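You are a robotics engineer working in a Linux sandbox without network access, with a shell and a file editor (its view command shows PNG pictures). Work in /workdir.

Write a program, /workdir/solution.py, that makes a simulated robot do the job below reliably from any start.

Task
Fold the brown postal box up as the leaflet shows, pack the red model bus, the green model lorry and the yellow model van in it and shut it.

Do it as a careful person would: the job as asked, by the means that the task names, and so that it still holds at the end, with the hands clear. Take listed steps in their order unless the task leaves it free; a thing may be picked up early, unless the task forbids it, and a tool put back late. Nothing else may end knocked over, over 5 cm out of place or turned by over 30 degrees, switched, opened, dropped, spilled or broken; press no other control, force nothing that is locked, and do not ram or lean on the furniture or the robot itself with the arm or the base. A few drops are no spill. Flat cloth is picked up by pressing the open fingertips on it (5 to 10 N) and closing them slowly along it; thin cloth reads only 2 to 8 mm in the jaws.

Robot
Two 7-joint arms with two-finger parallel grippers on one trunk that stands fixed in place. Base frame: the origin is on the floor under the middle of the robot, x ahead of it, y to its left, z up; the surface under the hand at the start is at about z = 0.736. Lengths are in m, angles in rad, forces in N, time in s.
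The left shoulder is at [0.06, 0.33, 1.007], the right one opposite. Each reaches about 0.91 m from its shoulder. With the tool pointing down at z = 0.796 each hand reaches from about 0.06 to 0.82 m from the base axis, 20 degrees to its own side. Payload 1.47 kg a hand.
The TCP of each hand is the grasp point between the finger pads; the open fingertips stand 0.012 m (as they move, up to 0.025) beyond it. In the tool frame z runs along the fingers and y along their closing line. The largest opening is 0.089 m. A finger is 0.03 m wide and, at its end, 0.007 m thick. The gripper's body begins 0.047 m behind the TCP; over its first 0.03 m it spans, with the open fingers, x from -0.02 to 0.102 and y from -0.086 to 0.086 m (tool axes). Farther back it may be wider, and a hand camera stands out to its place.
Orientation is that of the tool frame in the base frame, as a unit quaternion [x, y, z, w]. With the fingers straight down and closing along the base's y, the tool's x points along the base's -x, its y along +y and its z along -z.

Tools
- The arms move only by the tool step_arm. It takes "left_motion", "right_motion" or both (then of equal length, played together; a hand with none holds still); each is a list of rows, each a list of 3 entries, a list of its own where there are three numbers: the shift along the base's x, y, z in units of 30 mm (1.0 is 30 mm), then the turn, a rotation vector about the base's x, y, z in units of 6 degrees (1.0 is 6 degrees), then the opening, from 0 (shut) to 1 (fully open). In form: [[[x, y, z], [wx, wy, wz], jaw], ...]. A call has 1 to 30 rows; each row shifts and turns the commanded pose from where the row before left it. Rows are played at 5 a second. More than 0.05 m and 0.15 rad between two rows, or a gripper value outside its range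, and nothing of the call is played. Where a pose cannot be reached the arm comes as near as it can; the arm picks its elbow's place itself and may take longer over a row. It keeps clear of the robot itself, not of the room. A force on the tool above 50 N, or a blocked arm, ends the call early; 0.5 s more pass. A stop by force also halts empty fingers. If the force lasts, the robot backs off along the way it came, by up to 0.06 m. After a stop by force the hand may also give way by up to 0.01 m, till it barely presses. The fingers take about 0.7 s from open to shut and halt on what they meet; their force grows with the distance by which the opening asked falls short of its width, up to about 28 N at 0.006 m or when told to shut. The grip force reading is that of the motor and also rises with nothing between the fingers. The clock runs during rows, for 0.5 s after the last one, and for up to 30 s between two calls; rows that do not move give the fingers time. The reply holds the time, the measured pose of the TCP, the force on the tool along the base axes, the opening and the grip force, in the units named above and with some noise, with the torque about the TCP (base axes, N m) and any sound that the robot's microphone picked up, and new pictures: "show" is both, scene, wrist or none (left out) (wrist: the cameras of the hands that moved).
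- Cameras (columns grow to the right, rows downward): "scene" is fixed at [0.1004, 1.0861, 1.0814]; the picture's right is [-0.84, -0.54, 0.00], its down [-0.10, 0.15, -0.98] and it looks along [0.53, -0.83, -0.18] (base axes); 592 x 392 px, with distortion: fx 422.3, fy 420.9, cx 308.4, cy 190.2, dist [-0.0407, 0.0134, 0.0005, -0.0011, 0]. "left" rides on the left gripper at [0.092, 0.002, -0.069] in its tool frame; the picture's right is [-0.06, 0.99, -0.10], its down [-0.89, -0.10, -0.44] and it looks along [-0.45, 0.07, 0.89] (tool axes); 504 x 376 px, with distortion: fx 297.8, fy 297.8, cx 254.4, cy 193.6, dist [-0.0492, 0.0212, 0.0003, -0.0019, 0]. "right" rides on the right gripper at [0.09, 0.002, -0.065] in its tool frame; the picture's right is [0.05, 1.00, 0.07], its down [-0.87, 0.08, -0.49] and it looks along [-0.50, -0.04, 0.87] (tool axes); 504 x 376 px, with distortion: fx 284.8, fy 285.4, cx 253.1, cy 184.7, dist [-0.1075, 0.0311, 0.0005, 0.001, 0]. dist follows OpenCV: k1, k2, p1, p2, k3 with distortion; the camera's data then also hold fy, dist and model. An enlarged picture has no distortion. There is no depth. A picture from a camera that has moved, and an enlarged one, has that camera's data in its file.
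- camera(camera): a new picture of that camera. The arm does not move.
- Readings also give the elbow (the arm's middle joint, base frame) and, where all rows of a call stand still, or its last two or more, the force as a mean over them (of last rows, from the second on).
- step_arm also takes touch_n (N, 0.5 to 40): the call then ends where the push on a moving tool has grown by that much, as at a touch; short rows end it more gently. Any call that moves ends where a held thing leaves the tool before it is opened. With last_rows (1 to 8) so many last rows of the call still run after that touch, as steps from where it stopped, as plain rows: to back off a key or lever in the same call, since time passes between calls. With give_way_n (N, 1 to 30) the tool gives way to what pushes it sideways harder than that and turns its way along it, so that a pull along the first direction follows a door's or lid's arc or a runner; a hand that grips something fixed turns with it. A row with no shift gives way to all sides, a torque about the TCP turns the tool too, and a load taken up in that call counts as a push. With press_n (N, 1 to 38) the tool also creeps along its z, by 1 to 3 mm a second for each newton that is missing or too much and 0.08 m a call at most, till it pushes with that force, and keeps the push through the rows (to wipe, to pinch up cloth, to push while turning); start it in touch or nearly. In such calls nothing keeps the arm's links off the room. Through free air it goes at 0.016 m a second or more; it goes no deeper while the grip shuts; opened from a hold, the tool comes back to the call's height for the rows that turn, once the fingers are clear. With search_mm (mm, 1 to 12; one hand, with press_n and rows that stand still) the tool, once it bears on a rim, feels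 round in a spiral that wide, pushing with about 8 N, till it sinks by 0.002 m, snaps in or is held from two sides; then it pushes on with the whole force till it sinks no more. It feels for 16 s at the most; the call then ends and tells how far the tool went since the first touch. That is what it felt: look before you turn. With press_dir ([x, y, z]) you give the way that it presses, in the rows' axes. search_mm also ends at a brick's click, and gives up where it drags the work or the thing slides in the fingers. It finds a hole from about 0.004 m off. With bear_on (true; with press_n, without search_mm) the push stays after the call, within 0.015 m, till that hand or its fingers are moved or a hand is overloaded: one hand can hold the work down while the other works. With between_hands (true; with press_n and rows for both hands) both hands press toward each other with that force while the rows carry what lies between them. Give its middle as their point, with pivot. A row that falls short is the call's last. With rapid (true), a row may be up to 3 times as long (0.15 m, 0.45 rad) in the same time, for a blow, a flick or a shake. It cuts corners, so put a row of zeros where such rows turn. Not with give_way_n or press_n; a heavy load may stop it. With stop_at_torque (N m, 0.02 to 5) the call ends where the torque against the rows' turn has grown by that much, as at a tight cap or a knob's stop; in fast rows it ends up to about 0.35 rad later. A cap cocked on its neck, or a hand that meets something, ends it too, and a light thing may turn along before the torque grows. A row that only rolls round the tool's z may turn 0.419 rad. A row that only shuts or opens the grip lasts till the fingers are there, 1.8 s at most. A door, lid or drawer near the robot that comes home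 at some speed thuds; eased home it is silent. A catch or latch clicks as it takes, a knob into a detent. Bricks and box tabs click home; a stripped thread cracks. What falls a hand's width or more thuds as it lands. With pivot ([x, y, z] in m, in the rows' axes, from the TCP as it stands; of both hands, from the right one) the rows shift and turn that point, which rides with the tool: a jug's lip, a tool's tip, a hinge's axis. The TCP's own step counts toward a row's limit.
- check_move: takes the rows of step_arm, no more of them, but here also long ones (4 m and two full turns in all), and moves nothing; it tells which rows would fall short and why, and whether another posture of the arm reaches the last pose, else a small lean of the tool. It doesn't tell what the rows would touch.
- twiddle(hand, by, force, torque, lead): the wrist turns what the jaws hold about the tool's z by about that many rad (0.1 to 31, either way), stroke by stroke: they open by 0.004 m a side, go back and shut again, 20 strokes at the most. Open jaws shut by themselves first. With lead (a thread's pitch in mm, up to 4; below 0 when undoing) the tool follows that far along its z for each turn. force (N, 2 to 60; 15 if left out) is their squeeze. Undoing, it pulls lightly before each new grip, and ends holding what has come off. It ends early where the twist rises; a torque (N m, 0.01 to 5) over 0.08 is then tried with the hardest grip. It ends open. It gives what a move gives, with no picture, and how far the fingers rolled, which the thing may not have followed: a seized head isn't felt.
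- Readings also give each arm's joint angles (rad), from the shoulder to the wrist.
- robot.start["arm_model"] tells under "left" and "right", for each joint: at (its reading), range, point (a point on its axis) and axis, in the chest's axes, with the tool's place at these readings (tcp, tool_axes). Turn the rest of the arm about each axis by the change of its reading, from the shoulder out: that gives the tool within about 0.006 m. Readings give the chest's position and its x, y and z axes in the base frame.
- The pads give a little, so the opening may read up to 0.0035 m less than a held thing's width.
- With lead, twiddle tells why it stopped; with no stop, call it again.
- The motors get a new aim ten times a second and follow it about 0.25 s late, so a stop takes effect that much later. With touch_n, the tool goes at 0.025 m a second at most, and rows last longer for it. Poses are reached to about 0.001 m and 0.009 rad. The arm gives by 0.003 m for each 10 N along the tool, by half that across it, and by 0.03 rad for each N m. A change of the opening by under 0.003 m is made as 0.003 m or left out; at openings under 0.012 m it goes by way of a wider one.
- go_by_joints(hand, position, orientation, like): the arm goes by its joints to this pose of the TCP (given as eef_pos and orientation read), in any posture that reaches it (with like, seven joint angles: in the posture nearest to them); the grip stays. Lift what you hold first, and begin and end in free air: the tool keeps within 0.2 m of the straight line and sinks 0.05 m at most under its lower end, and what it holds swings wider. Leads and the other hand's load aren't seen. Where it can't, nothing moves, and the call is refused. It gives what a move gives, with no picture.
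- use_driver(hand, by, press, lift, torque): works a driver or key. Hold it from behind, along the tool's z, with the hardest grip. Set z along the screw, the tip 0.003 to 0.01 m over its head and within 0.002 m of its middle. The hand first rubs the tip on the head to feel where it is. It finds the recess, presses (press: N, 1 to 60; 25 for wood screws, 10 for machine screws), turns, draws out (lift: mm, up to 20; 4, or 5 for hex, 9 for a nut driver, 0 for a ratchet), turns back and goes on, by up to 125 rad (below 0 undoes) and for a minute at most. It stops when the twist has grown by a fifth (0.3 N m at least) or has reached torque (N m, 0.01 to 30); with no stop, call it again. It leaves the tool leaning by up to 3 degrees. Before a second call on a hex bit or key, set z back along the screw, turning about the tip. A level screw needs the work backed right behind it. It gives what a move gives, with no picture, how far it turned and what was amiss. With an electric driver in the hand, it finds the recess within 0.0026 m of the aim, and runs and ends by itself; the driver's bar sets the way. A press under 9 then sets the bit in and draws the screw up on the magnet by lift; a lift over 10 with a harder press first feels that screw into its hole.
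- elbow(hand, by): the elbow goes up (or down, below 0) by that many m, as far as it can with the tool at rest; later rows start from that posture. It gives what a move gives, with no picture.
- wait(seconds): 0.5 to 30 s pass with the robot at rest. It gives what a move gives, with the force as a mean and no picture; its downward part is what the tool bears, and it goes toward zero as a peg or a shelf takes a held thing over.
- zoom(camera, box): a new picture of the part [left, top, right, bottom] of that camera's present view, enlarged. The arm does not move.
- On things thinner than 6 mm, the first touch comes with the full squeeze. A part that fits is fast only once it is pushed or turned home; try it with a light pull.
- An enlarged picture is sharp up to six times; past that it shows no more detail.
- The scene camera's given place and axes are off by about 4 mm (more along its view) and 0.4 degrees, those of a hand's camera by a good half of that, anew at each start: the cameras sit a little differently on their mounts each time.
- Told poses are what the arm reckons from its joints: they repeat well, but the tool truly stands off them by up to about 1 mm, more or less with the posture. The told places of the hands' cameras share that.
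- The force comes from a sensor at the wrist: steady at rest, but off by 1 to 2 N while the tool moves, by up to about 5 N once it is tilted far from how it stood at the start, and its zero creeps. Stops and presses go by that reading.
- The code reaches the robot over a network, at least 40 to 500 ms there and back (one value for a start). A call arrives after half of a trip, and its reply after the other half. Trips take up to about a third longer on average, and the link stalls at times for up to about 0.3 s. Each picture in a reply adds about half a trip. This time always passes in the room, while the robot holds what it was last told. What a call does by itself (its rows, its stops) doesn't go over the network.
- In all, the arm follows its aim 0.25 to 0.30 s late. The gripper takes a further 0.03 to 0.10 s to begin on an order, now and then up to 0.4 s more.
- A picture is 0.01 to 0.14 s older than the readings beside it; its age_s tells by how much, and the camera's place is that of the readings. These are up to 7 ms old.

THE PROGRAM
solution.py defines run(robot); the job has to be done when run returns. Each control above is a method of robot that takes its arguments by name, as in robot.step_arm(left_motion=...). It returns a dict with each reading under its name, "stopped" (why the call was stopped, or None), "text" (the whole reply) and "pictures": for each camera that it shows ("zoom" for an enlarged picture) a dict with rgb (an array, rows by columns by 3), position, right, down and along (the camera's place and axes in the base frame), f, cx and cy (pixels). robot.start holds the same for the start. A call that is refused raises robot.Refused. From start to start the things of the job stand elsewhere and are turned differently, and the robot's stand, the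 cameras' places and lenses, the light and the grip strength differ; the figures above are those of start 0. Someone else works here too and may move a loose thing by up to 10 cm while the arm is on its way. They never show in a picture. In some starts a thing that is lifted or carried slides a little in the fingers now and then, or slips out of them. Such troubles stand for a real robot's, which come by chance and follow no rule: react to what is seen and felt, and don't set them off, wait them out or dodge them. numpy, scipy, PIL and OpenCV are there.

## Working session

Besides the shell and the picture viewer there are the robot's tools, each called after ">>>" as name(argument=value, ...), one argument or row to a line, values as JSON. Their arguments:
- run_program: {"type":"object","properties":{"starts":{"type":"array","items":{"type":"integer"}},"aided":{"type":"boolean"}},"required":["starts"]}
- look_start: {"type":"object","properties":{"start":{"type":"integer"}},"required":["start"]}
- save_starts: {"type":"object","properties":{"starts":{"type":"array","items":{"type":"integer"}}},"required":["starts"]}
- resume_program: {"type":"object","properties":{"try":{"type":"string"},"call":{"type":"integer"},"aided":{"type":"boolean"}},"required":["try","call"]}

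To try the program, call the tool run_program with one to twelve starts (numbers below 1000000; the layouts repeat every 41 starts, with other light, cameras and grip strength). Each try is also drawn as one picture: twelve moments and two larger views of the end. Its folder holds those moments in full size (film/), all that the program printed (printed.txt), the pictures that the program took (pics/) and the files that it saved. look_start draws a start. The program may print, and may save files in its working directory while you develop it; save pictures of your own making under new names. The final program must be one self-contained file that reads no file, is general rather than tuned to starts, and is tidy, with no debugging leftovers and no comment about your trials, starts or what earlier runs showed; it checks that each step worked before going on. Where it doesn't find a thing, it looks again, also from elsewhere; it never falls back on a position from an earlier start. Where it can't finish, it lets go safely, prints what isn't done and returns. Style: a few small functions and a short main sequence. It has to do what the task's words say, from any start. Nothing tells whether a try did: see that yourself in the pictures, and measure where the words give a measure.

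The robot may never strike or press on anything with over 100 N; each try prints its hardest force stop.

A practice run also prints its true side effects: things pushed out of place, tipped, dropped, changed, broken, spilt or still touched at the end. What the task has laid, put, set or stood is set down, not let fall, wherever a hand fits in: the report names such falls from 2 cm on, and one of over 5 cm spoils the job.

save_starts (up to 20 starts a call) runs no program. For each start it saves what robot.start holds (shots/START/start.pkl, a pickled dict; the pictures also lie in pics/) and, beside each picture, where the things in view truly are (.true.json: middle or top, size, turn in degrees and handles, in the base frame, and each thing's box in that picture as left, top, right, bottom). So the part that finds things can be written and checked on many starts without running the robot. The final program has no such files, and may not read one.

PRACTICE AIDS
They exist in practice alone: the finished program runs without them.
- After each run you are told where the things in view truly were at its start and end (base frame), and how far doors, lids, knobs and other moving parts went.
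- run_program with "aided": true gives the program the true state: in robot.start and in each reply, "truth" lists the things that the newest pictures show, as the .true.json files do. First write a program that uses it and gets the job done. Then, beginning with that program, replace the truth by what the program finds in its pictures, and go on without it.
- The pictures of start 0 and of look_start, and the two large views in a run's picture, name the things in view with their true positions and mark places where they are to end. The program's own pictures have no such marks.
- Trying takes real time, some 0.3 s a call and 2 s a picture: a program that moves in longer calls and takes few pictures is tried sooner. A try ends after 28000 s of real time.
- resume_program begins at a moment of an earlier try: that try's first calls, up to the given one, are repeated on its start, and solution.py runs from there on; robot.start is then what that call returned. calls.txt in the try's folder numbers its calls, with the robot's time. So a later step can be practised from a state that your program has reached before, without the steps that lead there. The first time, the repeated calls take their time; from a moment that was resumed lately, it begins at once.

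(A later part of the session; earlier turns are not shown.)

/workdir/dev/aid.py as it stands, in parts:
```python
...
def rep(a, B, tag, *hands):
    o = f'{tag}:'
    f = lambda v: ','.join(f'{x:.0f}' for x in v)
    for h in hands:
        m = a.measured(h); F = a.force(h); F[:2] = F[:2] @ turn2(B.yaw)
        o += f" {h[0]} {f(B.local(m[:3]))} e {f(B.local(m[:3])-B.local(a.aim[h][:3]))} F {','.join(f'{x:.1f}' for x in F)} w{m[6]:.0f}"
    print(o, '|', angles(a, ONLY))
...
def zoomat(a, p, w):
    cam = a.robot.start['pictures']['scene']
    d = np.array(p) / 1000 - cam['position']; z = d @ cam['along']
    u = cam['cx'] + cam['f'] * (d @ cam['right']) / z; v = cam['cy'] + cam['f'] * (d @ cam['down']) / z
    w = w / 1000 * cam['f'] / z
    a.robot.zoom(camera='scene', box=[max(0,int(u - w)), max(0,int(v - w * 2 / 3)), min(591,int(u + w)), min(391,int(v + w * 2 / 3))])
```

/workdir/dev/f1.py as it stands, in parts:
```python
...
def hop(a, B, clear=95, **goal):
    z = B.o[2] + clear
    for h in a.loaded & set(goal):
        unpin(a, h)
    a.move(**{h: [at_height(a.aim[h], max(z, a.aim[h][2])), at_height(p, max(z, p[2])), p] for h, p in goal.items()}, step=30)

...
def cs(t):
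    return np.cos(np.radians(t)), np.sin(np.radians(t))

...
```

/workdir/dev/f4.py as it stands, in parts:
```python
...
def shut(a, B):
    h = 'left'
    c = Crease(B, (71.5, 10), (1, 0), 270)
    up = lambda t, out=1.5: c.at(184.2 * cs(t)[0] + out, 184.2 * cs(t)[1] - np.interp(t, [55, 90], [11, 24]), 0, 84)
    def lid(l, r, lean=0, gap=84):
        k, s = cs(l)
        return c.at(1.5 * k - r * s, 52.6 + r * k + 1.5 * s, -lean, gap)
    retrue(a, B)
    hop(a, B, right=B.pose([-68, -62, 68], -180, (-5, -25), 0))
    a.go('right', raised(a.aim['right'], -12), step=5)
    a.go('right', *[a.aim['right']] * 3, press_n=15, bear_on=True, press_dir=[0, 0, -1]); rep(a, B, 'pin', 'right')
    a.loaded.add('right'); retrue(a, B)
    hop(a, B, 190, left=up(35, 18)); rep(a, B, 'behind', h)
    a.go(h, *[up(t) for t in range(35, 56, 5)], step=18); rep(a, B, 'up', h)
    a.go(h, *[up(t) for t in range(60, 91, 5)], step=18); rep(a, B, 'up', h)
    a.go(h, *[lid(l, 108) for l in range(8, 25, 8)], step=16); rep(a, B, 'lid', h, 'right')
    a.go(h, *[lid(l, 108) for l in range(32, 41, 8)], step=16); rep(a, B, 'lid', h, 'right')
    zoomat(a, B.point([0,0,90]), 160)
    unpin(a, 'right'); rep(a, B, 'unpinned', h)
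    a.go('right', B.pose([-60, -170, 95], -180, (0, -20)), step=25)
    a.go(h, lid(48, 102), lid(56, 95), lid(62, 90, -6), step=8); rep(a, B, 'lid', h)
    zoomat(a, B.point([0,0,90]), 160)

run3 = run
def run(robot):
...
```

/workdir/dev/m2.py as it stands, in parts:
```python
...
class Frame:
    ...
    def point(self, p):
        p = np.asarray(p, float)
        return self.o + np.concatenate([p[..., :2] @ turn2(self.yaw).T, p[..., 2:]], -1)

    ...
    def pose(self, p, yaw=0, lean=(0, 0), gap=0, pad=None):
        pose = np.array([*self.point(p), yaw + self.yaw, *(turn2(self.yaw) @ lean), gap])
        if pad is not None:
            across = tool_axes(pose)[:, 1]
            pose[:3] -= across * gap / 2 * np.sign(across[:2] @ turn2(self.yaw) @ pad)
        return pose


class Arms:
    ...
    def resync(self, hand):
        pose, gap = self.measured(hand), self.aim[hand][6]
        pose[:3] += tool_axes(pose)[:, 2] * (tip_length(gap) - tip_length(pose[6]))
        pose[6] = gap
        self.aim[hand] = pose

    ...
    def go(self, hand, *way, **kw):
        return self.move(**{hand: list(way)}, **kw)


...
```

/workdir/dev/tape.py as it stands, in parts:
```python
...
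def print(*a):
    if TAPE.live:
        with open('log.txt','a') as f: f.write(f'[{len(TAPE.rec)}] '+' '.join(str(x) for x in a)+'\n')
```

>>> resume_program(
  try="031_start4",
  call=127,
  aided=true,
)

```text
start 4: the program ran to its end; ended at 378 s after 13 calls; force stops 0; side effects: flat box lid is still touched; flat box flap is still touched; picture: runs/032_start4/film.png
truly, at the start (base frame, m): brown postal box middle [0.47, 0.114, 0.745], turned -87.0 degrees; red model bus middle [0.377, -0.203, 0.763], turned 48.0 degrees; brown postal box inside top [0.471, 0.114, 0.747], turned -87.0 degrees; green model lorry middle [0.431, -0.237, 0.764], turned -119.0 degrees; yellow model van middle [0.509, -0.253, 0.763], turned -168.0 degrees; model board middle [0.449, -0.241, 0.748], turned 50.0 degrees; brown postal box front wall middle [0.373, 0.109, 0.745], turned to -0.0 degrees (shut 90.0, open 0.0); brown postal box wall top middle [0.344, 0.108, 0.745], turned to -0.0 degrees (shut 90.0, open 0.0); brown postal box inner wall middle [0.315, 0.107, 0.745], turned to -0.0 degrees (shut 90.0, open 0.0); brown postal box right front ear middle [0.377, -0.002, 0.745], turned to -0.0 degrees (shut 90.0, open 0.0); brown postal box right side middle [0.475, 0.002, 0.745], turned to -0.0 degrees (shut 90.0, open 0.0); brown postal box left front ear middle [0.367, 0.221, 0.745], turned to -0.0 degrees (shut 90.0, open 0.0); brown postal box left side middle [0.465, 0.226, 0.745], turned to -0.0 degrees (shut 90.0, open 0.0); brown postal box right back ear middle [0.571, 0.006, 0.745], turned to 0.0 degrees (shut 90.0, open 0.0); brown postal box back wall middle [0.567, 0.118, 0.745], turned to -0.0 degrees (shut 90.0, open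 0.0); brown postal box left back ear middle [0.561, 0.23, 0.745], turned to 0.0 degrees (shut 90.0, open 0.0)
truly, at the end (base frame, m): brown postal box middle [0.414, 0.118, 0.745], turned -87.0 degrees; brown postal box inside top [0.416, 0.118, 0.747], turned -87.0 degrees; green model lorry middle [0.398, 0.147, 0.758], turned 3.0 degrees; yellow model van middle [0.401, 0.088, 0.758], turned -177.0 degrees; brown postal box lid flap middle [0.349, 0.115, 0.859], turned to 35.2 degrees (shut 90.0, open 0.0); brown postal box lid middle [0.428, 0.119, 0.829], turned to 60.3 degrees (shut 90.0, open 0.0); brown postal box wall top middle [0.346, 0.115, 0.797], turned to 85.5 degrees (shut 90.0, open 0.0); brown postal box inner wall middle [0.35, 0.115, 0.772], turned to 93.7 degrees (shut 90.0, open 0.0); brown postal box front wall middle [0.343, 0.114, 0.771], turned to 89.4 degrees (shut 90.0, open 0.0); brown postal box left lid wing middle [0.411, 0.198, 0.814], turned to 98.1 degrees (shut 90.0, open 0.0); brown postal box left front ear middle [0.343, 0.172, 0.771], turned to 89.6 degrees (shut 90.0, open 0.0); brown postal box right lid wing middle [0.42, 0.039, 0.814], turned to 98.6 degrees (shut 90.0, open 0.0); brown postal box left side middle [0.41, 0.205, 0.771], turned to 89.1 degrees (shut 90.0, open 0.0); brown postal box right side middle [0.419, 0.031, 0.771], turned to 89.0 degrees (shut 90.0, open 0.0); brown postal box back wall middle [0.486, 0.122, 0.771], turned to 90.3 degrees (shut 90.0, open 0.0); brown postal box left back ear middle [0.479, 0.18, 0.771], turned to 89.8 degrees (shut 90.0, open 0.0)
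truly, parts that move: brown postal box front wall turns from 90 (shut) to 0 (open) degrees: -0 at the start, -0 to 90.5 on the way, 89.4 at the end; brown postal box wall top turns from 90 (shut) to 0 (open) degrees: -0 at the start, -0 to 85.6 on the way, 85.5 at the end; brown postal box inner wall turns from 90 (shut) to 0 (open) degrees: -0 at the start, -0 to 93.7 on the way, 93.7 at the end; brown postal box right front ear turns from 90 (shut) to 0 (open) degrees: -0 at the start, -0 to -0 on the way, -0 at the end; brown postal box right side turns from 90 (shut) to 0 (open) degrees: -0 at the start, -0 to 89.1 on the way, 89 at the end; brown postal box left front ear turns from 90 (shut) to 0 (open) degrees: -0 at the start, -0 to 89.6 on the way, 89.6 at the end; brown postal box left side turns from 90 (shut) to 0 (open) degrees: -0 at the start, -0 to 89.1 on the way, 89.1 at the end; brown postal box right back ear turns from 90 (shut) to 0 (open) degrees: 0 at the start, 0 to 90 on the way, 90 at the end
```

```bash
cd /workdir && ./lg 2 2 1.0
```

```text
runs/032_start4
[130] pin: r -66,-61,55 e 2,1,-1 F -2.7,-5.1,16.5 w0 | BW=35 FL=47 LW=98 RW=99 box 416 118 2.5
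[131] behind: l 198,10,95 e -0,-0,0 F 0.4,-0.2,-0.3 w84 | BW=35 FL=47 LW=98 RW=99 box 416 118 2.4
[132] up: l 136,10,140 e -0,0,1 F 1.0,-0.5,-0.3 w84 | BW=54 LID=2 FL=48 LW=98 RW=99 box 416 118 2.4
[133] up: l 31,10,161 e -0,0,0 F 1.3,-0.5,-0.2 w84 | BW=86 LID=7 FL=48 LW=98 RW=99 box 416 118 2.4
[134] lid: l -13,11,152 e 0,1,0 F 2.1,0.2,-0.6 w84 r -66,-62,55 e 2,1,-1 F -1.3,-3.6,14.1 w0 | BW=90 LID=23 FL=48 LW=98 RW=99 box 416 118 2.4
[135] lid: l -36,10,139 e 3,-0,3 F 6.3,-0.2,2.0 w85 r -67,-62,56 e 1,1,-0 F -4.2,-5.5,14.8 w0 | BW=90 LID=36 FL=43 LW=98 RW=99 box 416 118 2.6
[137] unpinned: l -38,10,138 e 1,0,1 F 2.3,-0.0,2.0 w84 | LID=38 FL=18 LW=98 RW=99 box 415 118 2.9
[139] lid: l -49,11,101 e 0,1,1 F 0.3,-0.8,1.8 w84 | BW=90 LID=60 FL=35 LW=98 RW=99 box 414 118 3.1
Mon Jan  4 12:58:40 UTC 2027
```

View /workdir/tmp/a.png

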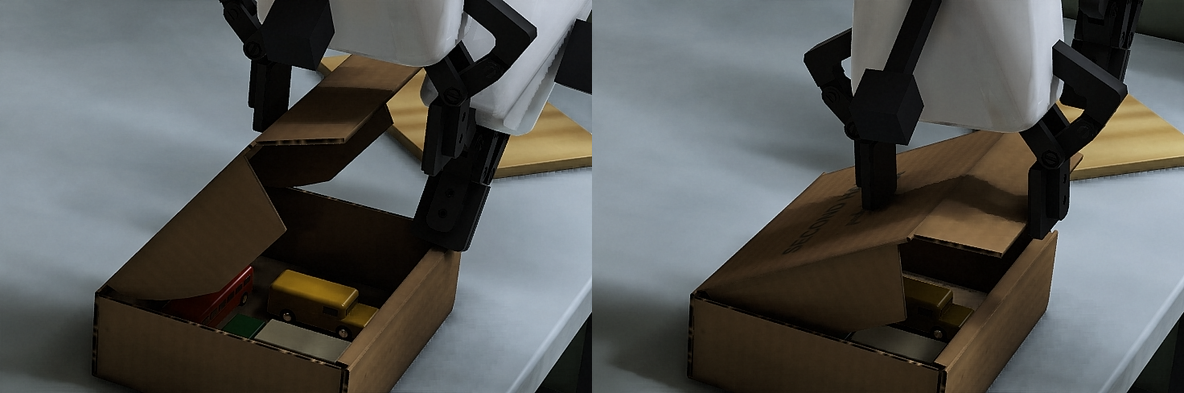

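```bash
cd /workdir && python3 - <<'E'
s=open('dev/f4.py').read()
i=s.index("    a.go(h, *[lid(l, 108) for l in range(32, 41, 8)]"); j=s.index('run3 = run')
new='''    a.go(h, lid(30, 107), step=16); rep(a, B, 'lid', h, 'right')
    a.go('right', B.pose([-68, -68, 64], -180, (-5, -27)), B.pose([-68, -110, 70], -180, (-5, -27)), step=8); a.loaded.clear(); a.resync('right'); rep(a, B, 'unpinned', h)
    a.go('right', B.pose([-60, -170, 95], -180, (0, -20)), step=25)
    a.go(h, lid(40, 106), lid(48, 102), step=8); rep(a, B, 'lid', h)
    a.go(h, lid(56, 95), lid(62, 90, -6), step=8); rep(a, B, 'lid', h)
    zoomat(a, B.point([0,0,60]), 130)
    a.go('right', B.pose([130, -150, 80], -180, (20, -10)), B.pose([125, 10, 50], -180, (20, -10)), step=25)
    a.go('right', B.pose([91, 10, 36], -180, (20, -10)), step=8); rep(a, B, 'backed', 'right')
    for l, lean, g in ((62, -6, 68), (62, 6, 62), (62, 17, 49), (68, 22, 49), (75, 29, 49)):
        if not a.go(h, lid(l, 90, lean, g), step=5): break
        rep(a, B, f'tuck {l} {g}', h, 'right')
        if lean in (17, 29): zoomat(a, B.point([0,0,60]), 130)
    a.go(h, lid(77, 90, 10, 75), step=6); rep(a, B, 'let go', h, 'right')
    a.go(h, lid(84, 90, -10, 60), lid(90, 90, -10, 40), step=5); rep(a, B, 'down', h, 'right')
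    a.last = a.robot.wait(seconds=5)
    hop(a, B, left=B.pose([0, 150, 150], 270), right=B.pose([100, -150, 150], -180)); rep(a, B, 'free')
    a.last = a.robot.wait(seconds=10); rep(a, B, 'later')
    zoomat(a, B.point([0,0,40]), 130)

'''
open('dev/f4.py','w').write(s[:i]+new+s[j:])
E
./mk "m2 aid f1 f2 f3 f4" 032 134
```

```text
032_start4
```

>>> resume_program(
  try="032_start4",
  call=134,
  aided=true,
)

```text
start 4: the program ran to its end; ended at 417 s after 21 calls; force stops 0; side effects: flat box lid is still touched; flat box flap is still touched; picture: runs/033_start4/film.png
truly, at the start (base frame, m): brown postal box middle [0.47, 0.114, 0.745], turned -87.0 degrees; red model bus middle [0.377, -0.203, 0.763], turned 48.0 degrees; brown postal box inside top [0.471, 0.114, 0.747], turned -87.0 degrees; green model lorry middle [0.431, -0.237, 0.764], turned -119.0 degrees; yellow model van middle [0.509, -0.253, 0.763], turned -168.0 degrees; model board middle [0.449, -0.241, 0.748], turned 50.0 degrees; brown postal box front wall middle [0.373, 0.109, 0.745], turned to -0.0 degrees (shut 90.0, open 0.0); brown postal box wall top middle [0.344, 0.108, 0.745], turned to -0.0 degrees (shut 90.0, open 0.0); brown postal box inner wall middle [0.315, 0.107, 0.745], turned to -0.0 degrees (shut 90.0, open 0.0); brown postal box right front ear middle [0.377, -0.002, 0.745], turned to -0.0 degrees (shut 90.0, open 0.0); brown postal box right side middle [0.475, 0.002, 0.745], turned to -0.0 degrees (shut 90.0, open 0.0); brown postal box left front ear middle [0.367, 0.221, 0.745], turned to -0.0 degrees (shut 90.0, open 0.0); brown postal box left side middle [0.465, 0.226, 0.745], turned to -0.0 degrees (shut 90.0, open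 0.0); brown postal box right back ear middle [0.571, 0.006, 0.745], turned to 0.0 degrees (shut 90.0, open 0.0); brown postal box back wall middle [0.567, 0.118, 0.745], turned to -0.0 degrees (shut 90.0, open 0.0); brown postal box left back ear middle [0.561, 0.23, 0.745], turned to 0.0 degrees (shut 90.0, open 0.0)
truly, at the end (base frame, m): brown postal box middle [0.416, 0.184, 0.745], turned -87.0 degrees; red model bus middle [0.461, 0.186, 0.757], turned 94.0 degrees; brown postal box inside top [0.418, 0.184, 0.747], turned -87.0 degrees; green model lorry middle [0.398, 0.211, 0.758], turned 4.0 degrees; yellow model van middle [0.402, 0.152, 0.758], turned -174.0 degrees; brown postal box lid flap middle [0.414, 0.184, 0.916], turned to -41.5 degrees (shut 90.0, open 0.0); brown postal box left lid wing middle [0.437, 0.265, 0.834], turned to 96.6 degrees (shut 90.0, open 0.0); brown postal box lid middle [0.458, 0.186, 0.845], turned to 56.9 degrees (shut 90.0, open 0.0); brown postal box left side middle [0.412, 0.27, 0.771], turned to 89.8 degrees (shut 90.0, open 0.0); brown postal box wall top middle [0.348, 0.18, 0.797], turned to 85.3 degrees (shut 90.0, open 0.0); brown postal box left front ear middle [0.345, 0.237, 0.771], turned to 89.6 degrees (shut 90.0, open 0.0); brown postal box left back ear middle [0.482, 0.245, 0.771], turned to 88.6 degrees (shut 90.0, open 0.0); brown postal box right lid wing middle [0.445, 0.106, 0.834], turned to 97.1 degrees (shut 90.0, open 0.0); brown postal box inner wall middle [0.351, 0.18, 0.772], turned to 93.9 degrees (shut 90.0, open 0.0); brown postal box front wall middle [0.344, 0.18, 0.771], turned to 89.5 degrees (shut 90.0, open 0.0); brown postal box back wall middle [0.494, 0.188, 0.77], turned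 to 74.3 degrees (shut 90.0, open 0.0)
truly, parts that move: brown postal box front wall turns from 90 (shut) to 0 (open) degrees: -0 at the start, -0 to 90.5 on the way, 89.5 at the end; brown postal box wall top turns from 90 (shut) to 0 (open) degrees: -0 at the start, -0 to 85.5 on the way, 85.3 at the end; brown postal box inner wall turns from 90 (shut) to 0 (open) degrees: -0 at the start, -0 to 93.9 on the way, 93.9 at the end; brown postal box right front ear turns from 90 (shut) to 0 (open) degrees: -0 at the start, -0 to -0 on the way, -0 at the end; brown postal box right side turns from 90 (shut) to 0 (open) degrees: -0 at the start, -0 to 89 on the way, 89 at the end; brown postal box left front ear turns from 90 (shut) to 0 (open) degrees: -0 at the start, -0 to 89.6 on the way, 89.6 at the end; brown postal box left side turns from 90 (shut) to 0 (open) degrees: -0 at the start, -0 to 89.8 on the way, 89.8 at the end; brown postal box right back ear turns from 90 (shut) to 0 (open) degrees: 0 at the start, 0 to 90.6 on the way, 90.6 at the end
```

```bash
cd /workdir && ./lg 4 2 1.0
```

```text
runs/033_start4
[134] lid: l -13,11,152 e 0,1,0 F 2.1,0.2,-0.6 w84 r -66,-62,55 e 2,1,-1 F -1.3,-3.6,14.1 w0 | BW=90 LID=23 FL=48 LW=98 RW=99 box 416 118 2.4
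[135] lid: l -23,10,147 e 0,-0,1 F 2.1,-0.6,0.3 w84 r -66,-62,55 e 2,1,-1 F -1.6,-3.8,14.1 w0 | BW=90 LID=29 FL=48 LW=98 RW=99 box 416 118 2.4
[136] unpinned: l -22,10,147 e 0,0,0 F 1.5,-0.1,0.5 w84 | BW=90 LID=28 FL=48 LW=98 RW=99 box 414 118 2.9
[138] lid: l -45,11,123 e 0,1,1 F 1.7,0.2,1.2 w84 | BW=90 LID=44 FL=48 LW=98 RW=99 box 411 118 2.7
[139] lid: l -49,10,101 e 0,0,1 F -0.2,0.2,1.6 w84 | BW=90 LID=59 FL=48 LW=98 RW=99 box 411 118 2.7
[142] backed: r 92,9,37 e 1,-1,1 F 1.4,-0.6,-0.4 w0 | BW=90 LID=59 FL=47 LW=98 RW=99 box 411 118 2.8
[143] tuck 62 68: l -35,9,110 e 6,-1,10 F -0.0,1.7,12.4 w74 r 92,9,37 e 1,-1,1 F 1.5,-0.3,-0.4 w0 | BW=90 LID=50 FL=74 LW=98 RW=99 box 411 117 2.8
[144] tuck 62 62: l -35,9,99 e 3,-1,6 F 0.8,-0.2,7.4 w66 r 92,9,37 e 1,-1,1 F 1.5,-0.4,-0.2 w0 | BW=90 LID=54 FL=90 LW=98 RW=99 box 410 116 2.8
[145] tuck 62 49: l -30,11,90 e 1,1,1 F -0.8,0.3,2.2 w49 r 92,9,37 e 1,-1,1 F 1.4,-0.2,-0.2 w0 | BW=89 LID=60 FL=114 LW=98 RW=99 box 410 118 2.8
[147] tuck 68 49: l -34,11,79 e 0,1,1 F 0.5,-0.6,1.2 w49 r 92,9,36 e 1,-1,0 F 1.3,-0.4,-0.2 w0 | BW=89 LID=67 FL=113 LW=98 RW=98 box 411 118 2.8
[148] tuck 75 49: l -36,10,67 e 0,0,1 F -1.5,1.1,5.5 w49 r 92,9,37 e 1,-1,1 F 1.2,-0.5,0.1 w0 | BW=88 LID=75 FL=111 LW=98 RW=98 box 412 118 2.8
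[150] let go: l -50,10,75 e 2,-0,7 F 1.2,1.7,7.0 w80 r 92,9,36 e 1,-1,0 F 1.7,-0.5,-0.3 w0 | BW=87 LID=73 FL=56 LW=98 RW=98 box 411 117 2.8
[151] down: l -38,10,58 e -0,0,0 F -1.6,-0.9,1.6 w40 r 94,8,38 e 3,-2,2 F 4.8,-0.5,0.2 w0 | BW=89 LID=95 FL=-95 LW=97 box 423 117 1.9
[153] free: | BW=74 LID=57 FL=-42 LW=97 RW=97 box 416 184 3.2
[154] later: | BW=74 LID=57 FL=-42 LW=97 RW=97 box 416 184 2.8
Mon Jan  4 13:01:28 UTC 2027
```

View /workdir/tmp/a.png

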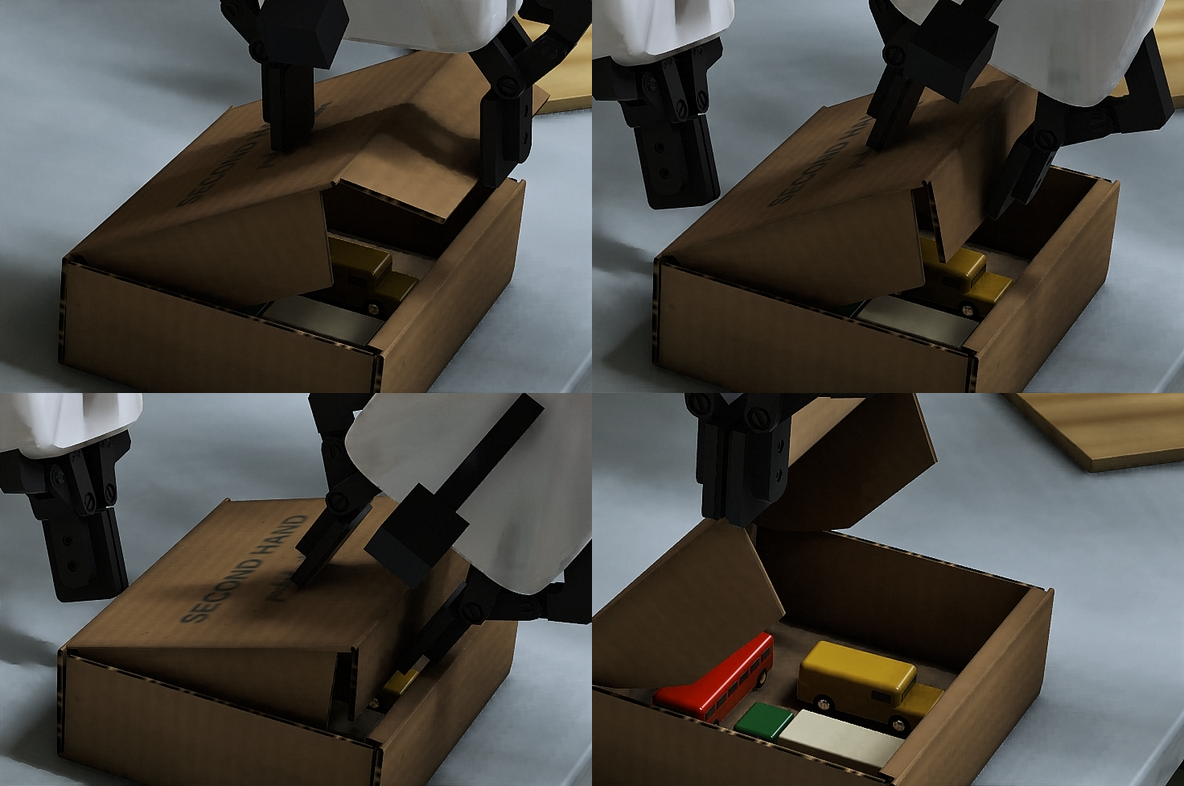

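```bash
cd /workdir && python3 - <<'E'
s=open('dev/f4.py').read()
i=s.index("    a.go(h, lid(56, 95), lid(62, 90, -6), step=8)"); j=s.index('run3 = run')
new='''    def tuck(l, f, d=16, r=93):
        k, s = cs(f)
        u, v = 135 - r + d * k + 1.5 * s, 1.5 + d * s - 1.5 * k
        return lid(l, r, np.degrees(np.arctan2(v, u)) + l - 90, np.hypot(u, v))
    a.go(h, lid(56, 97, -12), lid(62, 93, -22, 76), step=8); rep(a, B, 'lid', h)
    for l, f in ((62, 35), (62, 60), (62, 85), (62, 110), (70, 110), (76, 108), (81, 104)):
        if not a.go(h, tuck(l, f), step=5): break
        rep(a, B, f'tuck {l} {f}', h)
    zoomat(a, B.point([0,0,60]), 130)
    a.go(h, tuck(84, 60), lid(86, 93, -10, 50), step=5); rep(a, B, 'let go', h)
    a.go(h, lid(91, 93, -10, 40), step=5); rep(a, B, 'down', h)
    a.last = a.robot.wait(seconds=5); rep(a, B, 'held', h)
    zoomat(a, B.point([0,0,60]), 130)
    a.go(h, lid(70, 93, -10, 40), step=5); rep(a, B, 'up', h)
    hop(a, B, left=B.pose([0, 150, 150], 270)); rep(a, B, 'free')
    a.last = a.robot.wait(seconds=10); rep(a, B, 'later')
    zoomat(a, B.point([0,0,40]), 130)

'''
open('dev/f4.py','w').write(s[:i]+new+s[j:])
E
./mk "m2 aid f1 f2 f3 f4" 033 138
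```

```text
033_start4
```

>>> resume_program(
  try="033_start4",
  call=138,
  aided=true,
)

```text
start 4: the program ran to its end; ended at 415 s after 17 calls; force stops 0; side effects: none; picture: runs/034_start4/film.png
truly, at the start (base frame, m): brown postal box middle [0.47, 0.114, 0.745], turned -87.0 degrees; red model bus middle [0.377, -0.203, 0.763], turned 48.0 degrees; brown postal box inside top [0.471, 0.114, 0.747], turned -87.0 degrees; green model lorry middle [0.431, -0.237, 0.764], turned -119.0 degrees; yellow model van middle [0.509, -0.253, 0.763], turned -168.0 degrees; model board middle [0.449, -0.241, 0.748], turned 50.0 degrees; brown postal box front wall middle [0.373, 0.109, 0.745], turned to -0.0 degrees (shut 90.0, open 0.0); brown postal box wall top middle [0.344, 0.108, 0.745], turned to -0.0 degrees (shut 90.0, open 0.0); brown postal box inner wall middle [0.315, 0.107, 0.745], turned to -0.0 degrees (shut 90.0, open 0.0); brown postal box right front ear middle [0.377, -0.002, 0.745], turned to -0.0 degrees (shut 90.0, open 0.0); brown postal box right side middle [0.475, 0.002, 0.745], turned to -0.0 degrees (shut 90.0, open 0.0); brown postal box left front ear middle [0.367, 0.221, 0.745], turned to -0.0 degrees (shut 90.0, open 0.0); brown postal box left side middle [0.465, 0.226, 0.745], turned to -0.0 degrees (shut 90.0, open 0.0); brown postal box right back ear middle [0.571, 0.006, 0.745], turned to 0.0 degrees (shut 90.0, open 0.0); brown postal box back wall middle [0.567, 0.118, 0.745], turned to -0.0 degrees (shut 90.0, open 0.0); brown postal box left back ear middle [0.561, 0.23, 0.745], turned to 0.0 degrees (shut 90.0, open 0.0)
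truly, at the end (base frame, m): brown postal box middle [0.432, 0.126, 0.745], turned -92.0 degrees; red model bus middle [0.476, 0.125, 0.757], turned 88.0 degrees; brown postal box inside top [0.433, 0.126, 0.747], turned -92.0 degrees; green model lorry middle [0.415, 0.156, 0.758], turned -1.0 degrees; yellow model van middle [0.413, 0.096, 0.758], turned 178.0 degrees; brown postal box left lid wing middle [0.509, 0.204, 0.85], turned to 97.9 degrees (shut 90.0, open 0.0); brown postal box right side middle [0.429, 0.04, 0.771], turned to 89.1 degrees (shut 90.0, open 0.0); brown postal box left side middle [0.434, 0.213, 0.771], turned to 89.1 degrees (shut 90.0, open 0.0); brown postal box lid flap middle [0.499, 0.124, 0.929], turned to 40.0 degrees (shut 90.0, open 0.0); brown postal box left front ear middle [0.365, 0.186, 0.771], turned to 89.6 degrees (shut 90.0, open 0.0); brown postal box right lid wing middle [0.504, 0.045, 0.85], turned to 98.3 degrees (shut 90.0, open 0.0); brown postal box wall top middle [0.363, 0.128, 0.797], turned to 85.4 degrees (shut 90.0, open 0.0); brown postal box left back ear middle [0.503, 0.183, 0.771], turned to 86.3 degrees (shut 90.0, open 0.0); brown postal box lid middle [0.526, 0.124, 0.85], turned to 50.2 degrees (shut 90.0, open 0.0); brown postal box inner wall middle [0.367, 0.128, 0.772], turned to 93.8 degrees (shut 90.0, open 0.0); brown postal box right back ear middle [0.5, 0.066, 0.771], turned to 86.3 degrees (shut 90.0, open 0.0)
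truly, parts that move: brown postal box front wall turns from 90 (shut) to 0 (open) degrees: -0 at the start, -0 to 90.5 on the way, 89.5 at the end; brown postal box wall top turns from 90 (shut) to 0 (open) degrees: -0 at the start, -0 to 85.5 on the way, 85.4 at the end; brown postal box inner wall turns from 90 (shut) to 0 (open) degrees: -0 at the start, -0 to 93.8 on the way, 93.8 at the end; brown postal box right front ear turns from 90 (shut) to 0 (open) degrees: -0 at the start, -0 to 90.8 on the way, 89.6 at the end; brown postal box right side turns from 90 (shut) to 0 (open) degrees: -0 at the start, -0 to 89.1 on the way, 89.1 at the end; brown postal box left front ear turns from 90 (shut) to 0 (open) degrees: -0 at the start, -0 to 90.1 on the way, 89.6 at the end; brown postal box left side turns from 90 (shut) to 0 (open) degrees: -0 at the start, -0 to 89.1 on the way, 89.1 at the end; brown postal box right back ear turns from 90 (shut) to 0 (open) degrees: 0 at the start, 0 to 90 on the way, 86.3 at the end
```

```bash
cd /workdir && ./lg 3 3 0.8
```

```text
runs/034_start4
[138] lid: l -45,11,123 e 0,1,1 F 1.7,0.2,1.2 w84 | BW=90 LID=44 FL=48 LW=98 RW=99 box 411 118 2.7
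[139] lid: l -45,11,113 e 1,1,1 F 0.6,0.5,1.3 w76 | LID=59 FL=48 LW=98 RW=99 box 410 118 2.7
[140] tuck 62 35: l -37,10,107 e 0,0,1 F -0.9,-0.5,1.3 w57 | BW=88 LID=62 FL=51 LW=98 RW=99 box 406 117 2.8
[141] tuck 62 60: l -36,10,104 e 0,0,1 F 0.3,-0.9,0.7 w54 | BW=84 LID=68 FL=52 LW=98 RW=98 box 408 117 2.7
[142] tuck 62 85: l -34,10,101 e -0,0,1 F 0.0,0.1,0.6 w49 | LID=70 FL=52 LW=98 RW=98 box 414 118 2.7
[143] tuck 62 110: l -31,10,100 e 0,0,1 F -0.4,-0.5,0.4 w42 | LID=71 FL=53 LW=98 RW=98 box 422 118 2.5
[144] tuck 70 110: l -36,10,84 e -0,0,0 F 0.9,-0.8,0.3 w41 | LID=77 FL=53 LW=98 RW=98 box 424 118 2.5
[145] tuck 76 108: l -39,11,73 e -0,1,0 F -0.1,-0.9,0.6 w41 | LID=82 FL=53 LW=98 RW=98 box 425 118 2.3
[146] tuck 81 104: l -41,11,65 e 0,1,2 F -0.7,0.7,4.1 w42 | LID=86 FL=50 LW=98 RW=98 box 425 118 2.3
[148] let go: l -46,10,67 e 0,0,2 F 0.5,1.0,2.7 w51 | LID=88 FL=32 LW=98 RW=98 box 425 118 2.3
[149] down: l -38,10,60 e 3,0,4 F 2.9,0.9,6.6 w41 | LID=87 FL=21 LW=98 RW=98 box 425 118 2.3
[150] held: l -38,10,60 e 3,0,4 F 2.7,0.9,6.2 w41 | LID=87 FL=19 LW=98 RW=98 box 425 118 2.3
[152] up: l -35,10,90 e 0,-0,1 F 0.8,0.2,0.2 w40 | LID=76 FL=35 LW=98 RW=98 box 425 118 2.5
[153] free: | LID=50 FL=40 LW=98 RW=98 box 432 126 -1.7
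[154] later: | LID=50 FL=40 LW=98 RW=98 box 432 126 -1.7
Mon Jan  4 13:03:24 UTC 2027
```

View /workdir/tmp/a.png

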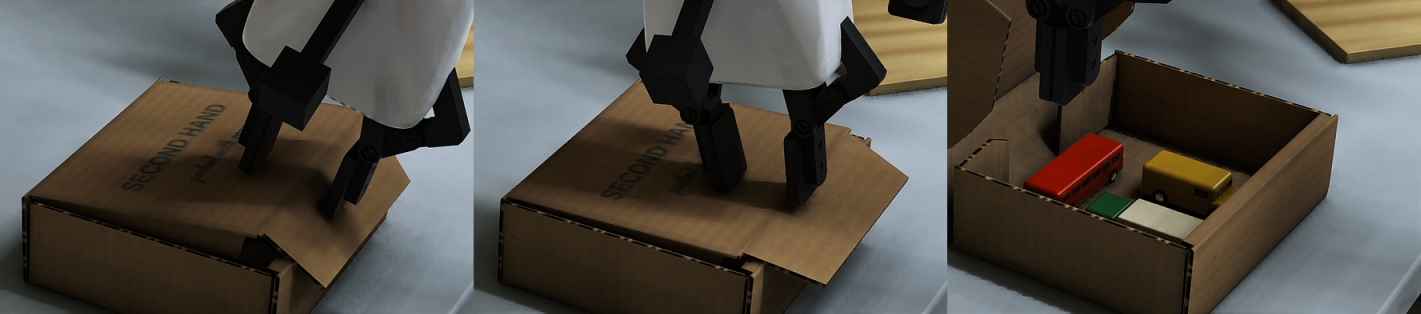

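```bash
cd /workdir && python3 - <<'E'
import pickle
st,rec=pickle.load(open('runs/033_start4/tape.pkl','rb'))
for i in (141,142,143,144): print(i+1, rec[i][2]['text'][:900].replace('\n',' | ')); print()
E
```

```text
142 clock: 385.2 | left_eef_pos: [0.3687, 0.126, 0.8588] | left_orientation: [0.691, 0.721, -0.038, -0.034] | left_ft_force: [0.2, -0.2, 1.1] | left_moment: [0.02, 0.0, 0.02] | left_width: 0.084 | left_gripper_force: 0.6 | left_joint angles: [0.391, -0.106, 0.162, 2.48, 0.103, 0.853, 2.096] | left_elbow: [0.0759, 0.314, 1.3041] | right_eef_pos: [0.516, 0.1271, 0.8025] | right_orientation: [0.98, 0.022, -0.178, -0.087] | right_ft_force: [1.4, -0.5, -0.4] | right_moment: [0.09, 0.23, 0.02] | right_width: 0.0 | right_gripper_force: 22.3 | right_joint angles: [-2.096, -1.107, 2.365, 1.028, 1.0, 1.538, 0.267] | right_elbow: [0.232, -0.107, 1.1049] | right joints allow a turn about the tool's z of: [2.793, -3.491] | chest position: [0.0, 0.0001, 1.007] | chest axes: [[1.0, 0.0, 0.0], [0.0, 1.0, 0.0], [0.0, 0.0, 1.0]]

143 clock: 386.9 | left_eef_pos: [0.3813, 0.1256, 0.8703] | left_orientation: [0.689, 0.725, -0.021, -0.017] | left_ft_force: [-0.1, 1.7, 12.4] | left_moment: [0.19, -1.05, 0.34] | left_width: 0.074 | left_gripper_force: 16.2 | left_joint angles: [0.386, -0.124, 0.164, 2.468, 0.073, 0.84, 2.119] | left_elbow: [0.071, 0.316, 1.304] | right_eef_pos: [0.5157, 0.1272, 0.8023] | right_orientation: [0.98, 0.023, -0.178, -0.086] | right_ft_force: [1.5, -0.2, -0.4] | right_moment: [0.05, 0.24, 0.04] | right_width: 0.0 | right_gripper_force: 23.0 | right_joint angles: [-2.096, -1.108, 2.367, 1.026, 1.0, 1.539, 0.267] | right_elbow: [0.232, -0.1071, 1.1041] | left joints allow a turn about the tool's z of: [5.061, -0.873] | chest position: [-0.0002, 0.0001,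 1.007] | chest axes: [[1.0, 0.0, 0.0002], [0.0, 1.0, 0.0], [-0.0002, 0.0, 1.0]]

144 clock: 388.1 | left_eef_pos: [0.3781, 0.1248, 0.8615] | left_orientation: [0.688, 0.723, 0.048, 0.048] | left_ft_force: [0.8, -0.2, 7.4] | left_moment: [0.04, -0.61, 0.21] | left_width: 0.0662 | left_gripper_force: 10.6 | left_joint angles: [0.382, -0.211, 0.225, 2.627, -0.058, 0.611, 2.271] | left_elbow: [0.0451, 0.323, 1.3041] | right_eef_pos: [0.5158, 0.1272, 0.8022] | right_orientation: [0.98, 0.023, -0.178, -0.086] | right_ft_force: [1.5, -0.3, -0.2] | right_moment: [0.05, 0.24, 0.04] | right_width: 0.0 | right_gripper_force: 23.2 | right_joint angles: [-2.096, -1.108, 2.367, 1.025, 1.0, 1.539, 0.267] | right_elbow: [0.232, -0.1071, 1.1041] | left joints allow a turn about the tool's z of: [5.411, -0.873] | chest position: [-0.0001, 0.0001, 1.007] | chest axes: [[1.0, 0.0, 0.0001], [0.0, 1.0, 0.0], [-0.0001, 0.0, 1.0]]

145 clock: 389.4 | left_eef_pos: [0.379, 0.1267, 0.8551] | left_orientation: [0.683, 0.715, 0.109, 0.103] | left_ft_force: [-0.8, 0.3, 2.2] | left_moment: [0.04, -0.08, 0.04] | left_width: 0.0488 | left_gripper_force: 3.0 | left_joint angles: [0.312, -0.257, 0.319, 2.74, -0.267, 0.424, 2.48] | left_elbow: [0.0301, 0.3221, 1.3031] | right_eef_pos: [0.5159, 0.1273, 0.8022] | right_orientation: [0.98, 0.023, -0.178, -0.086] | right_ft_force: [1.4, -0.1, -0.2] | right_moment: [0.03, 0.23, 0.04] | right_width: 0.0 | right_gripper_force: 23.2 | right_joint angles: [-2.096, -1.108, 2.367, 1.025, 1.0, 1.539, 0.267] | right_elbow: [0.232, -0.1071, 1.1041] | left joints allow a turn about the tool's z of: [6.109, -1.571] | chest position: [0.0, 0.0001, 1.007] | chest axes: [[1.0, 0.0, 0.0], [0.0, 1.0, 0.0], [0.0, 0.0, 1.0]]
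```

```bash
cd /workdir && python3 - <<'E'
s=open('dev/f4.py').read()
i=s.index("    def tuck(l, f"); j=s.index('run3 = run')
new='''    def tuck(l, f, d, r, deep=0):
        k, s = cs(f)
        u, v = 133 - r + d * k + 1.5 * s, 1.5 + d * s - 1.5 * k
        return lid(l, r, np.degrees(np.arctan2(v, u) + deep / np.hypot(u, v)) + l - 90, np.hypot(u, v))
    a.go(h, lid(55, 98), lid(60, 94, 0, 88), step=8); rep(a, B, 'lid', h)
    a.go('right', B.pose([130, -150, 80], -180, (20, -10)), B.pose([125, 10, 50], -180, (20, -10)), step=25)
    a.go('right', B.pose([88, 10, 36], -180, (20, -10)), step=8); rep(a, B, 'backed', 'right')
    for w in ((60, 50, 41, 90, 5), (60, 65, 40, 84, 5), (60, 85, 39, 78, 4), (62, 112, 32, 76), (70, 112, 22, 76), (76, 108, 16, 76), (81, 104, 13, 76)):
        if not a.go(h, tuck(*w), step=5): break
        rep(a, B, f'tuck {w}', h, 'right')
    zoomat(a, B.point([0,0,60]), 130)
    a.go(h, lid(84, 80, 0, 66), lid(87, 85, -10, 66), step=5); rep(a, B, 'let go', h, 'right')
    a.go(h, lid(92, 90, -10, 60), step=5); rep(a, B, 'down', h, 'right')
    a.last = a.robot.wait(seconds=5); rep(a, B, 'held', h, 'right')
    zoomat(a, B.point([0,0,60]), 130)
    a.go(h, lid(70, 93, -10, 60), step=5); rep(a, B, 'up', h, 'right')
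    a.go('right', B.pose([125, 10, 50], -180, (20, -10)), step=8); rep(a, B, 'unbacked', 'right')
    a.last = a.robot.wait(seconds=10); rep(a, B, 'later')
    zoomat(a, B.point([0,0,40]), 130)

'''
open('dev/f4.py','w').write(s[:i]+new+s[j:])
E
./mk "m2 aid f1 f2 f3 f4" 033 138
```

```text
033_start4
```

>>> resume_program(
  try="033_start4",
  call=138,
  aided=true,
)

```text
start 4: the program ran to its end; ended at 424 s after 20 calls; force stops 0; side effects: none; picture: runs/035_start4/film.png
truly, at the start (base frame, m): brown postal box middle [0.47, 0.114, 0.745], turned -87.0 degrees; red model bus middle [0.377, -0.203, 0.763], turned 48.0 degrees; brown postal box inside top [0.471, 0.114, 0.747], turned -87.0 degrees; green model lorry middle [0.431, -0.237, 0.764], turned -119.0 degrees; yellow model van middle [0.509, -0.253, 0.763], turned -168.0 degrees; model board middle [0.449, -0.241, 0.748], turned 50.0 degrees; brown postal box front wall middle [0.373, 0.109, 0.745], turned to -0.0 degrees (shut 90.0, open 0.0); brown postal box wall top middle [0.344, 0.108, 0.745], turned to -0.0 degrees (shut 90.0, open 0.0); brown postal box inner wall middle [0.315, 0.107, 0.745], turned to -0.0 degrees (shut 90.0, open 0.0); brown postal box right front ear middle [0.377, -0.002, 0.745], turned to -0.0 degrees (shut 90.0, open 0.0); brown postal box right side middle [0.475, 0.002, 0.745], turned to -0.0 degrees (shut 90.0, open 0.0); brown postal box left front ear middle [0.367, 0.221, 0.745], turned to -0.0 degrees (shut 90.0, open 0.0); brown postal box left side middle [0.465, 0.226, 0.745], turned to -0.0 degrees (shut 90.0, open 0.0); brown postal box right back ear middle [0.571, 0.006, 0.745], turned to 0.0 degrees (shut 90.0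, open 0.0); brown postal box back wall middle [0.567, 0.118, 0.745], turned to -0.0 degrees (shut 90.0, open 0.0); brown postal box left back ear middle [0.561, 0.23, 0.745], turned to 0.0 degrees (shut 90.0, open 0.0)
truly, at the end (base frame, m): brown postal box middle [0.411, 0.117, 0.745], turned -87.0 degrees; red model bus middle [0.456, 0.12, 0.757], turned 92.0 degrees; brown postal box inside top [0.413, 0.117, 0.747], turned -87.0 degrees; green model lorry middle [0.396, 0.146, 0.758], turned 3.0 degrees; yellow model van middle [0.398, 0.086, 0.758], turned -177.0 degrees; brown postal box wall top middle [0.342, 0.114, 0.797], turned to 85.4 degrees (shut 90.0, open 0.0); brown postal box lid middle [0.418, 0.117, 0.795], turned to 93.6 degrees (shut 90.0, open 0.0); brown postal box back wall middle [0.484, 0.121, 0.771], turned to 87.6 degrees (shut 90.0, open 0.0); brown postal box lid flap middle [0.351, 0.114, 0.772], turned to 86.2 degrees (shut 90.0, open 0.0); brown postal box inner wall middle [0.346, 0.114, 0.772], turned to 93.8 degrees (shut 90.0, open 0.0); brown postal box front wall middle [0.339, 0.114, 0.771], turned to 89.5 degrees (shut 90.0, open 0.0); brown postal box left back ear middle [0.477, 0.178, 0.771], turned to 89.5 degrees (shut 90.0, open 0.0); brown postal box left front ear middle [0.34, 0.171, 0.771], turned to 89.6 degrees (shut 90.0, open 0.0); brown postal box right back ear middle [0.482, 0.062, 0.771], turned to 89.5 degrees (shut 90.0, open 0.0); brown postal box left lid wing middle [0.411, 0.197, 0.776], turned to 97.4 degrees (shut 90.0, open 0.0); brown postal box left side middle [0.407, 0.204, 0.771], turned to 89.7 degrees (shut 90.0, open 0.0)
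truly, parts that move: brown postal box front wall turns from 90 (shut) to 0 (open) degrees: -0 at the start, -0 to 90.5 on the way, 89.5 at the end; brown postal box wall top turns from 90 (shut) to 0 (open) degrees: -0 at the start, -0 to 85.5 on the way, 85.4 at the end; brown postal box inner wall turns from 90 (shut) to 0 (open) degrees: -0 at the start, -0 to 93.8 on the way, 93.8 at the end; brown postal box right front ear turns from 90 (shut) to 0 (open) degrees: -0 at the start, -0 to 90.8 on the way, 89.6 at the end; brown postal box right side turns from 90 (shut) to 0 (open) degrees: -0 at the start, -0 to 89 on the way, 89 at the end; brown postal box left front ear turns from 90 (shut) to 0 (open) degrees: -0 at the start, -0 to 90.1 on the way, 89.6 at the end; brown postal box left side turns from 90 (shut) to 0 (open) degrees: -0 at the start, -0 to 89.7 on the way, 89.7 at the end; brown postal box right back ear turns from 90 (shut) to 0 (open) degrees: 0 at the start, 0 to 92.4 on the way, 89.5 at the end
```

```bash
cd /workdir && ./lg 3 3 0.8
```

```text
runs/035_start4
[138] lid: l -45,11,123 e 0,1,1 F 1.7,0.2,1.2 w84 | BW=90 LID=44 FL=48 LW=98 RW=99 box 411 118 2.7
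[139] lid: l -53,10,102 e 0,0,1 F 1.4,-0.8,1.0 w88 | LID=57 FL=48 LW=98 RW=99 box 411 118 2.7
[141] backed: r 89,9,37 e 1,-1,1 F 1.2,-0.3,-0.3 w0 | BW=90 LID=56 FL=48 LW=98 RW=99 box 409 117 2.8
[142] tuck (60, 50, 41, 90, 5): l -43,10,104 e 2,-0,3 F 0.7,1.5,3.6 w80 r 89,9,37 e 1,-1,1 F 1.5,-0.5,-0.4 w0 | BW=86 LID=59 FL=52 LW=98 RW=99 box 409 117 2.8
[143] tuck (60, 65, 40, 84, 5): l -38,9,97 e 1,-1,3 F -1.4,-0.3,4.4 w79 r 89,9,37 e 1,-1,1 F 1.2,-0.5,-0.3 w0 | BW=83 LID=64 FL=56 LW=98 RW=98 box 413 117 2.4
[144] tuck (60, 85, 39, 78, 4): l -30,9,95 e 1,-1,7 F -4.3,0.3,9.6 w76 r 90,9,37 e 2,-1,1 F 3.4,-0.1,-0.1 w0 | BW=83 LID=63 FL=72 LW=98 RW=98 box 414 117 2.8 tilt 1
[145] tuck (62, 112, 32, 76): l -19,8,102 e 4,-2,15 F -3.1,3.9,19.6 w70 r 91,9,36 e 3,-1,0 F 6.7,0.8,-0.3 w0 | BW=81 LID=59 FL=87 LW=98 RW=98 box 414 116 2.8
[146]    ! stopped in row 2 (left hand): the held thing left the tool; the commanded pose is now the measured one
[147] tuck (70, 112, 22, 76): l -27,10,80 e 0,0,2 F -0.2,0.1,3.9 w58 r 89,10,36 e 0,0,0 F 1.2,0.0,-0.4 w0 | BW=89 LID=67 FL=119 LW=97 RW=98 box 411 117 2.8
[148] tuck (76, 108, 16, 76): l -29,10,74 e 1,0,4 F 0.0,0.6,6.2 w61 r 89,10,36 e 0,0,0 F 1.1,0.1,-0.3 w0 | BW=90 LID=69 FL=117 LW=97 RW=98 box 411 117 2.8
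[149] tuck (81, 104, 13, 76): l -30,10,67 e 1,-0,4 F 1.2,1.7,6.4 w64 r 89,10,36 e 0,0,0 F 1.1,0.1,-0.6 w0 | BW=90 LID=72 FL=115 LW=97 RW=98 box 411 117 2.4
[151] let go: l -47,10,64 e -1,-0,-0 F 0.1,-0.6,1.0 w66 r 89,10,36 e 0,-0,0 F 1.4,0.0,-0.5 w0 | BW=87 LID=90 FL=89 LW=97 box 411 117 2.4
[152] down: l -48,10,56 e -0,-0,0 F 1.8,-0.3,2.6 w61 r 89,10,36 e 0,-0,-0 F 1.2,-0.1,-0.3 w0 | BW=90 LID=93 FL=87 LW=97 box 411 117 2.4
[153] held: l -48,10,56 e -0,-0,0 F 1.6,-0.4,2.7 w61 r 89,10,36 e 0,-0,-0 F 1.0,0.2,-0.3 w0 | BW=90 LID=93 FL=87 LW=97 box 411 117 2.4
[155] up: l -46,10,90 e -1,0,-1 F 0.4,-0.5,-0.4 w60 r 89,10,36 e 0,0,-0 F 1.1,-0.0,-0.4 w0 | BW=88 LID=94 FL=86 LW=97 box 411 117 2.4
[156] unbacked: r 125,10,50 e -0,-0,0 F 1.1,-0.2,-0.5 w0 | BW=88 LID=94 FL=86 LW=97 box 411 117 2.4
[157] later: | BW=88 LID=94 FL=86 LW=97 box 411 117 2.4
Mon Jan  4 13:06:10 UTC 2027
```

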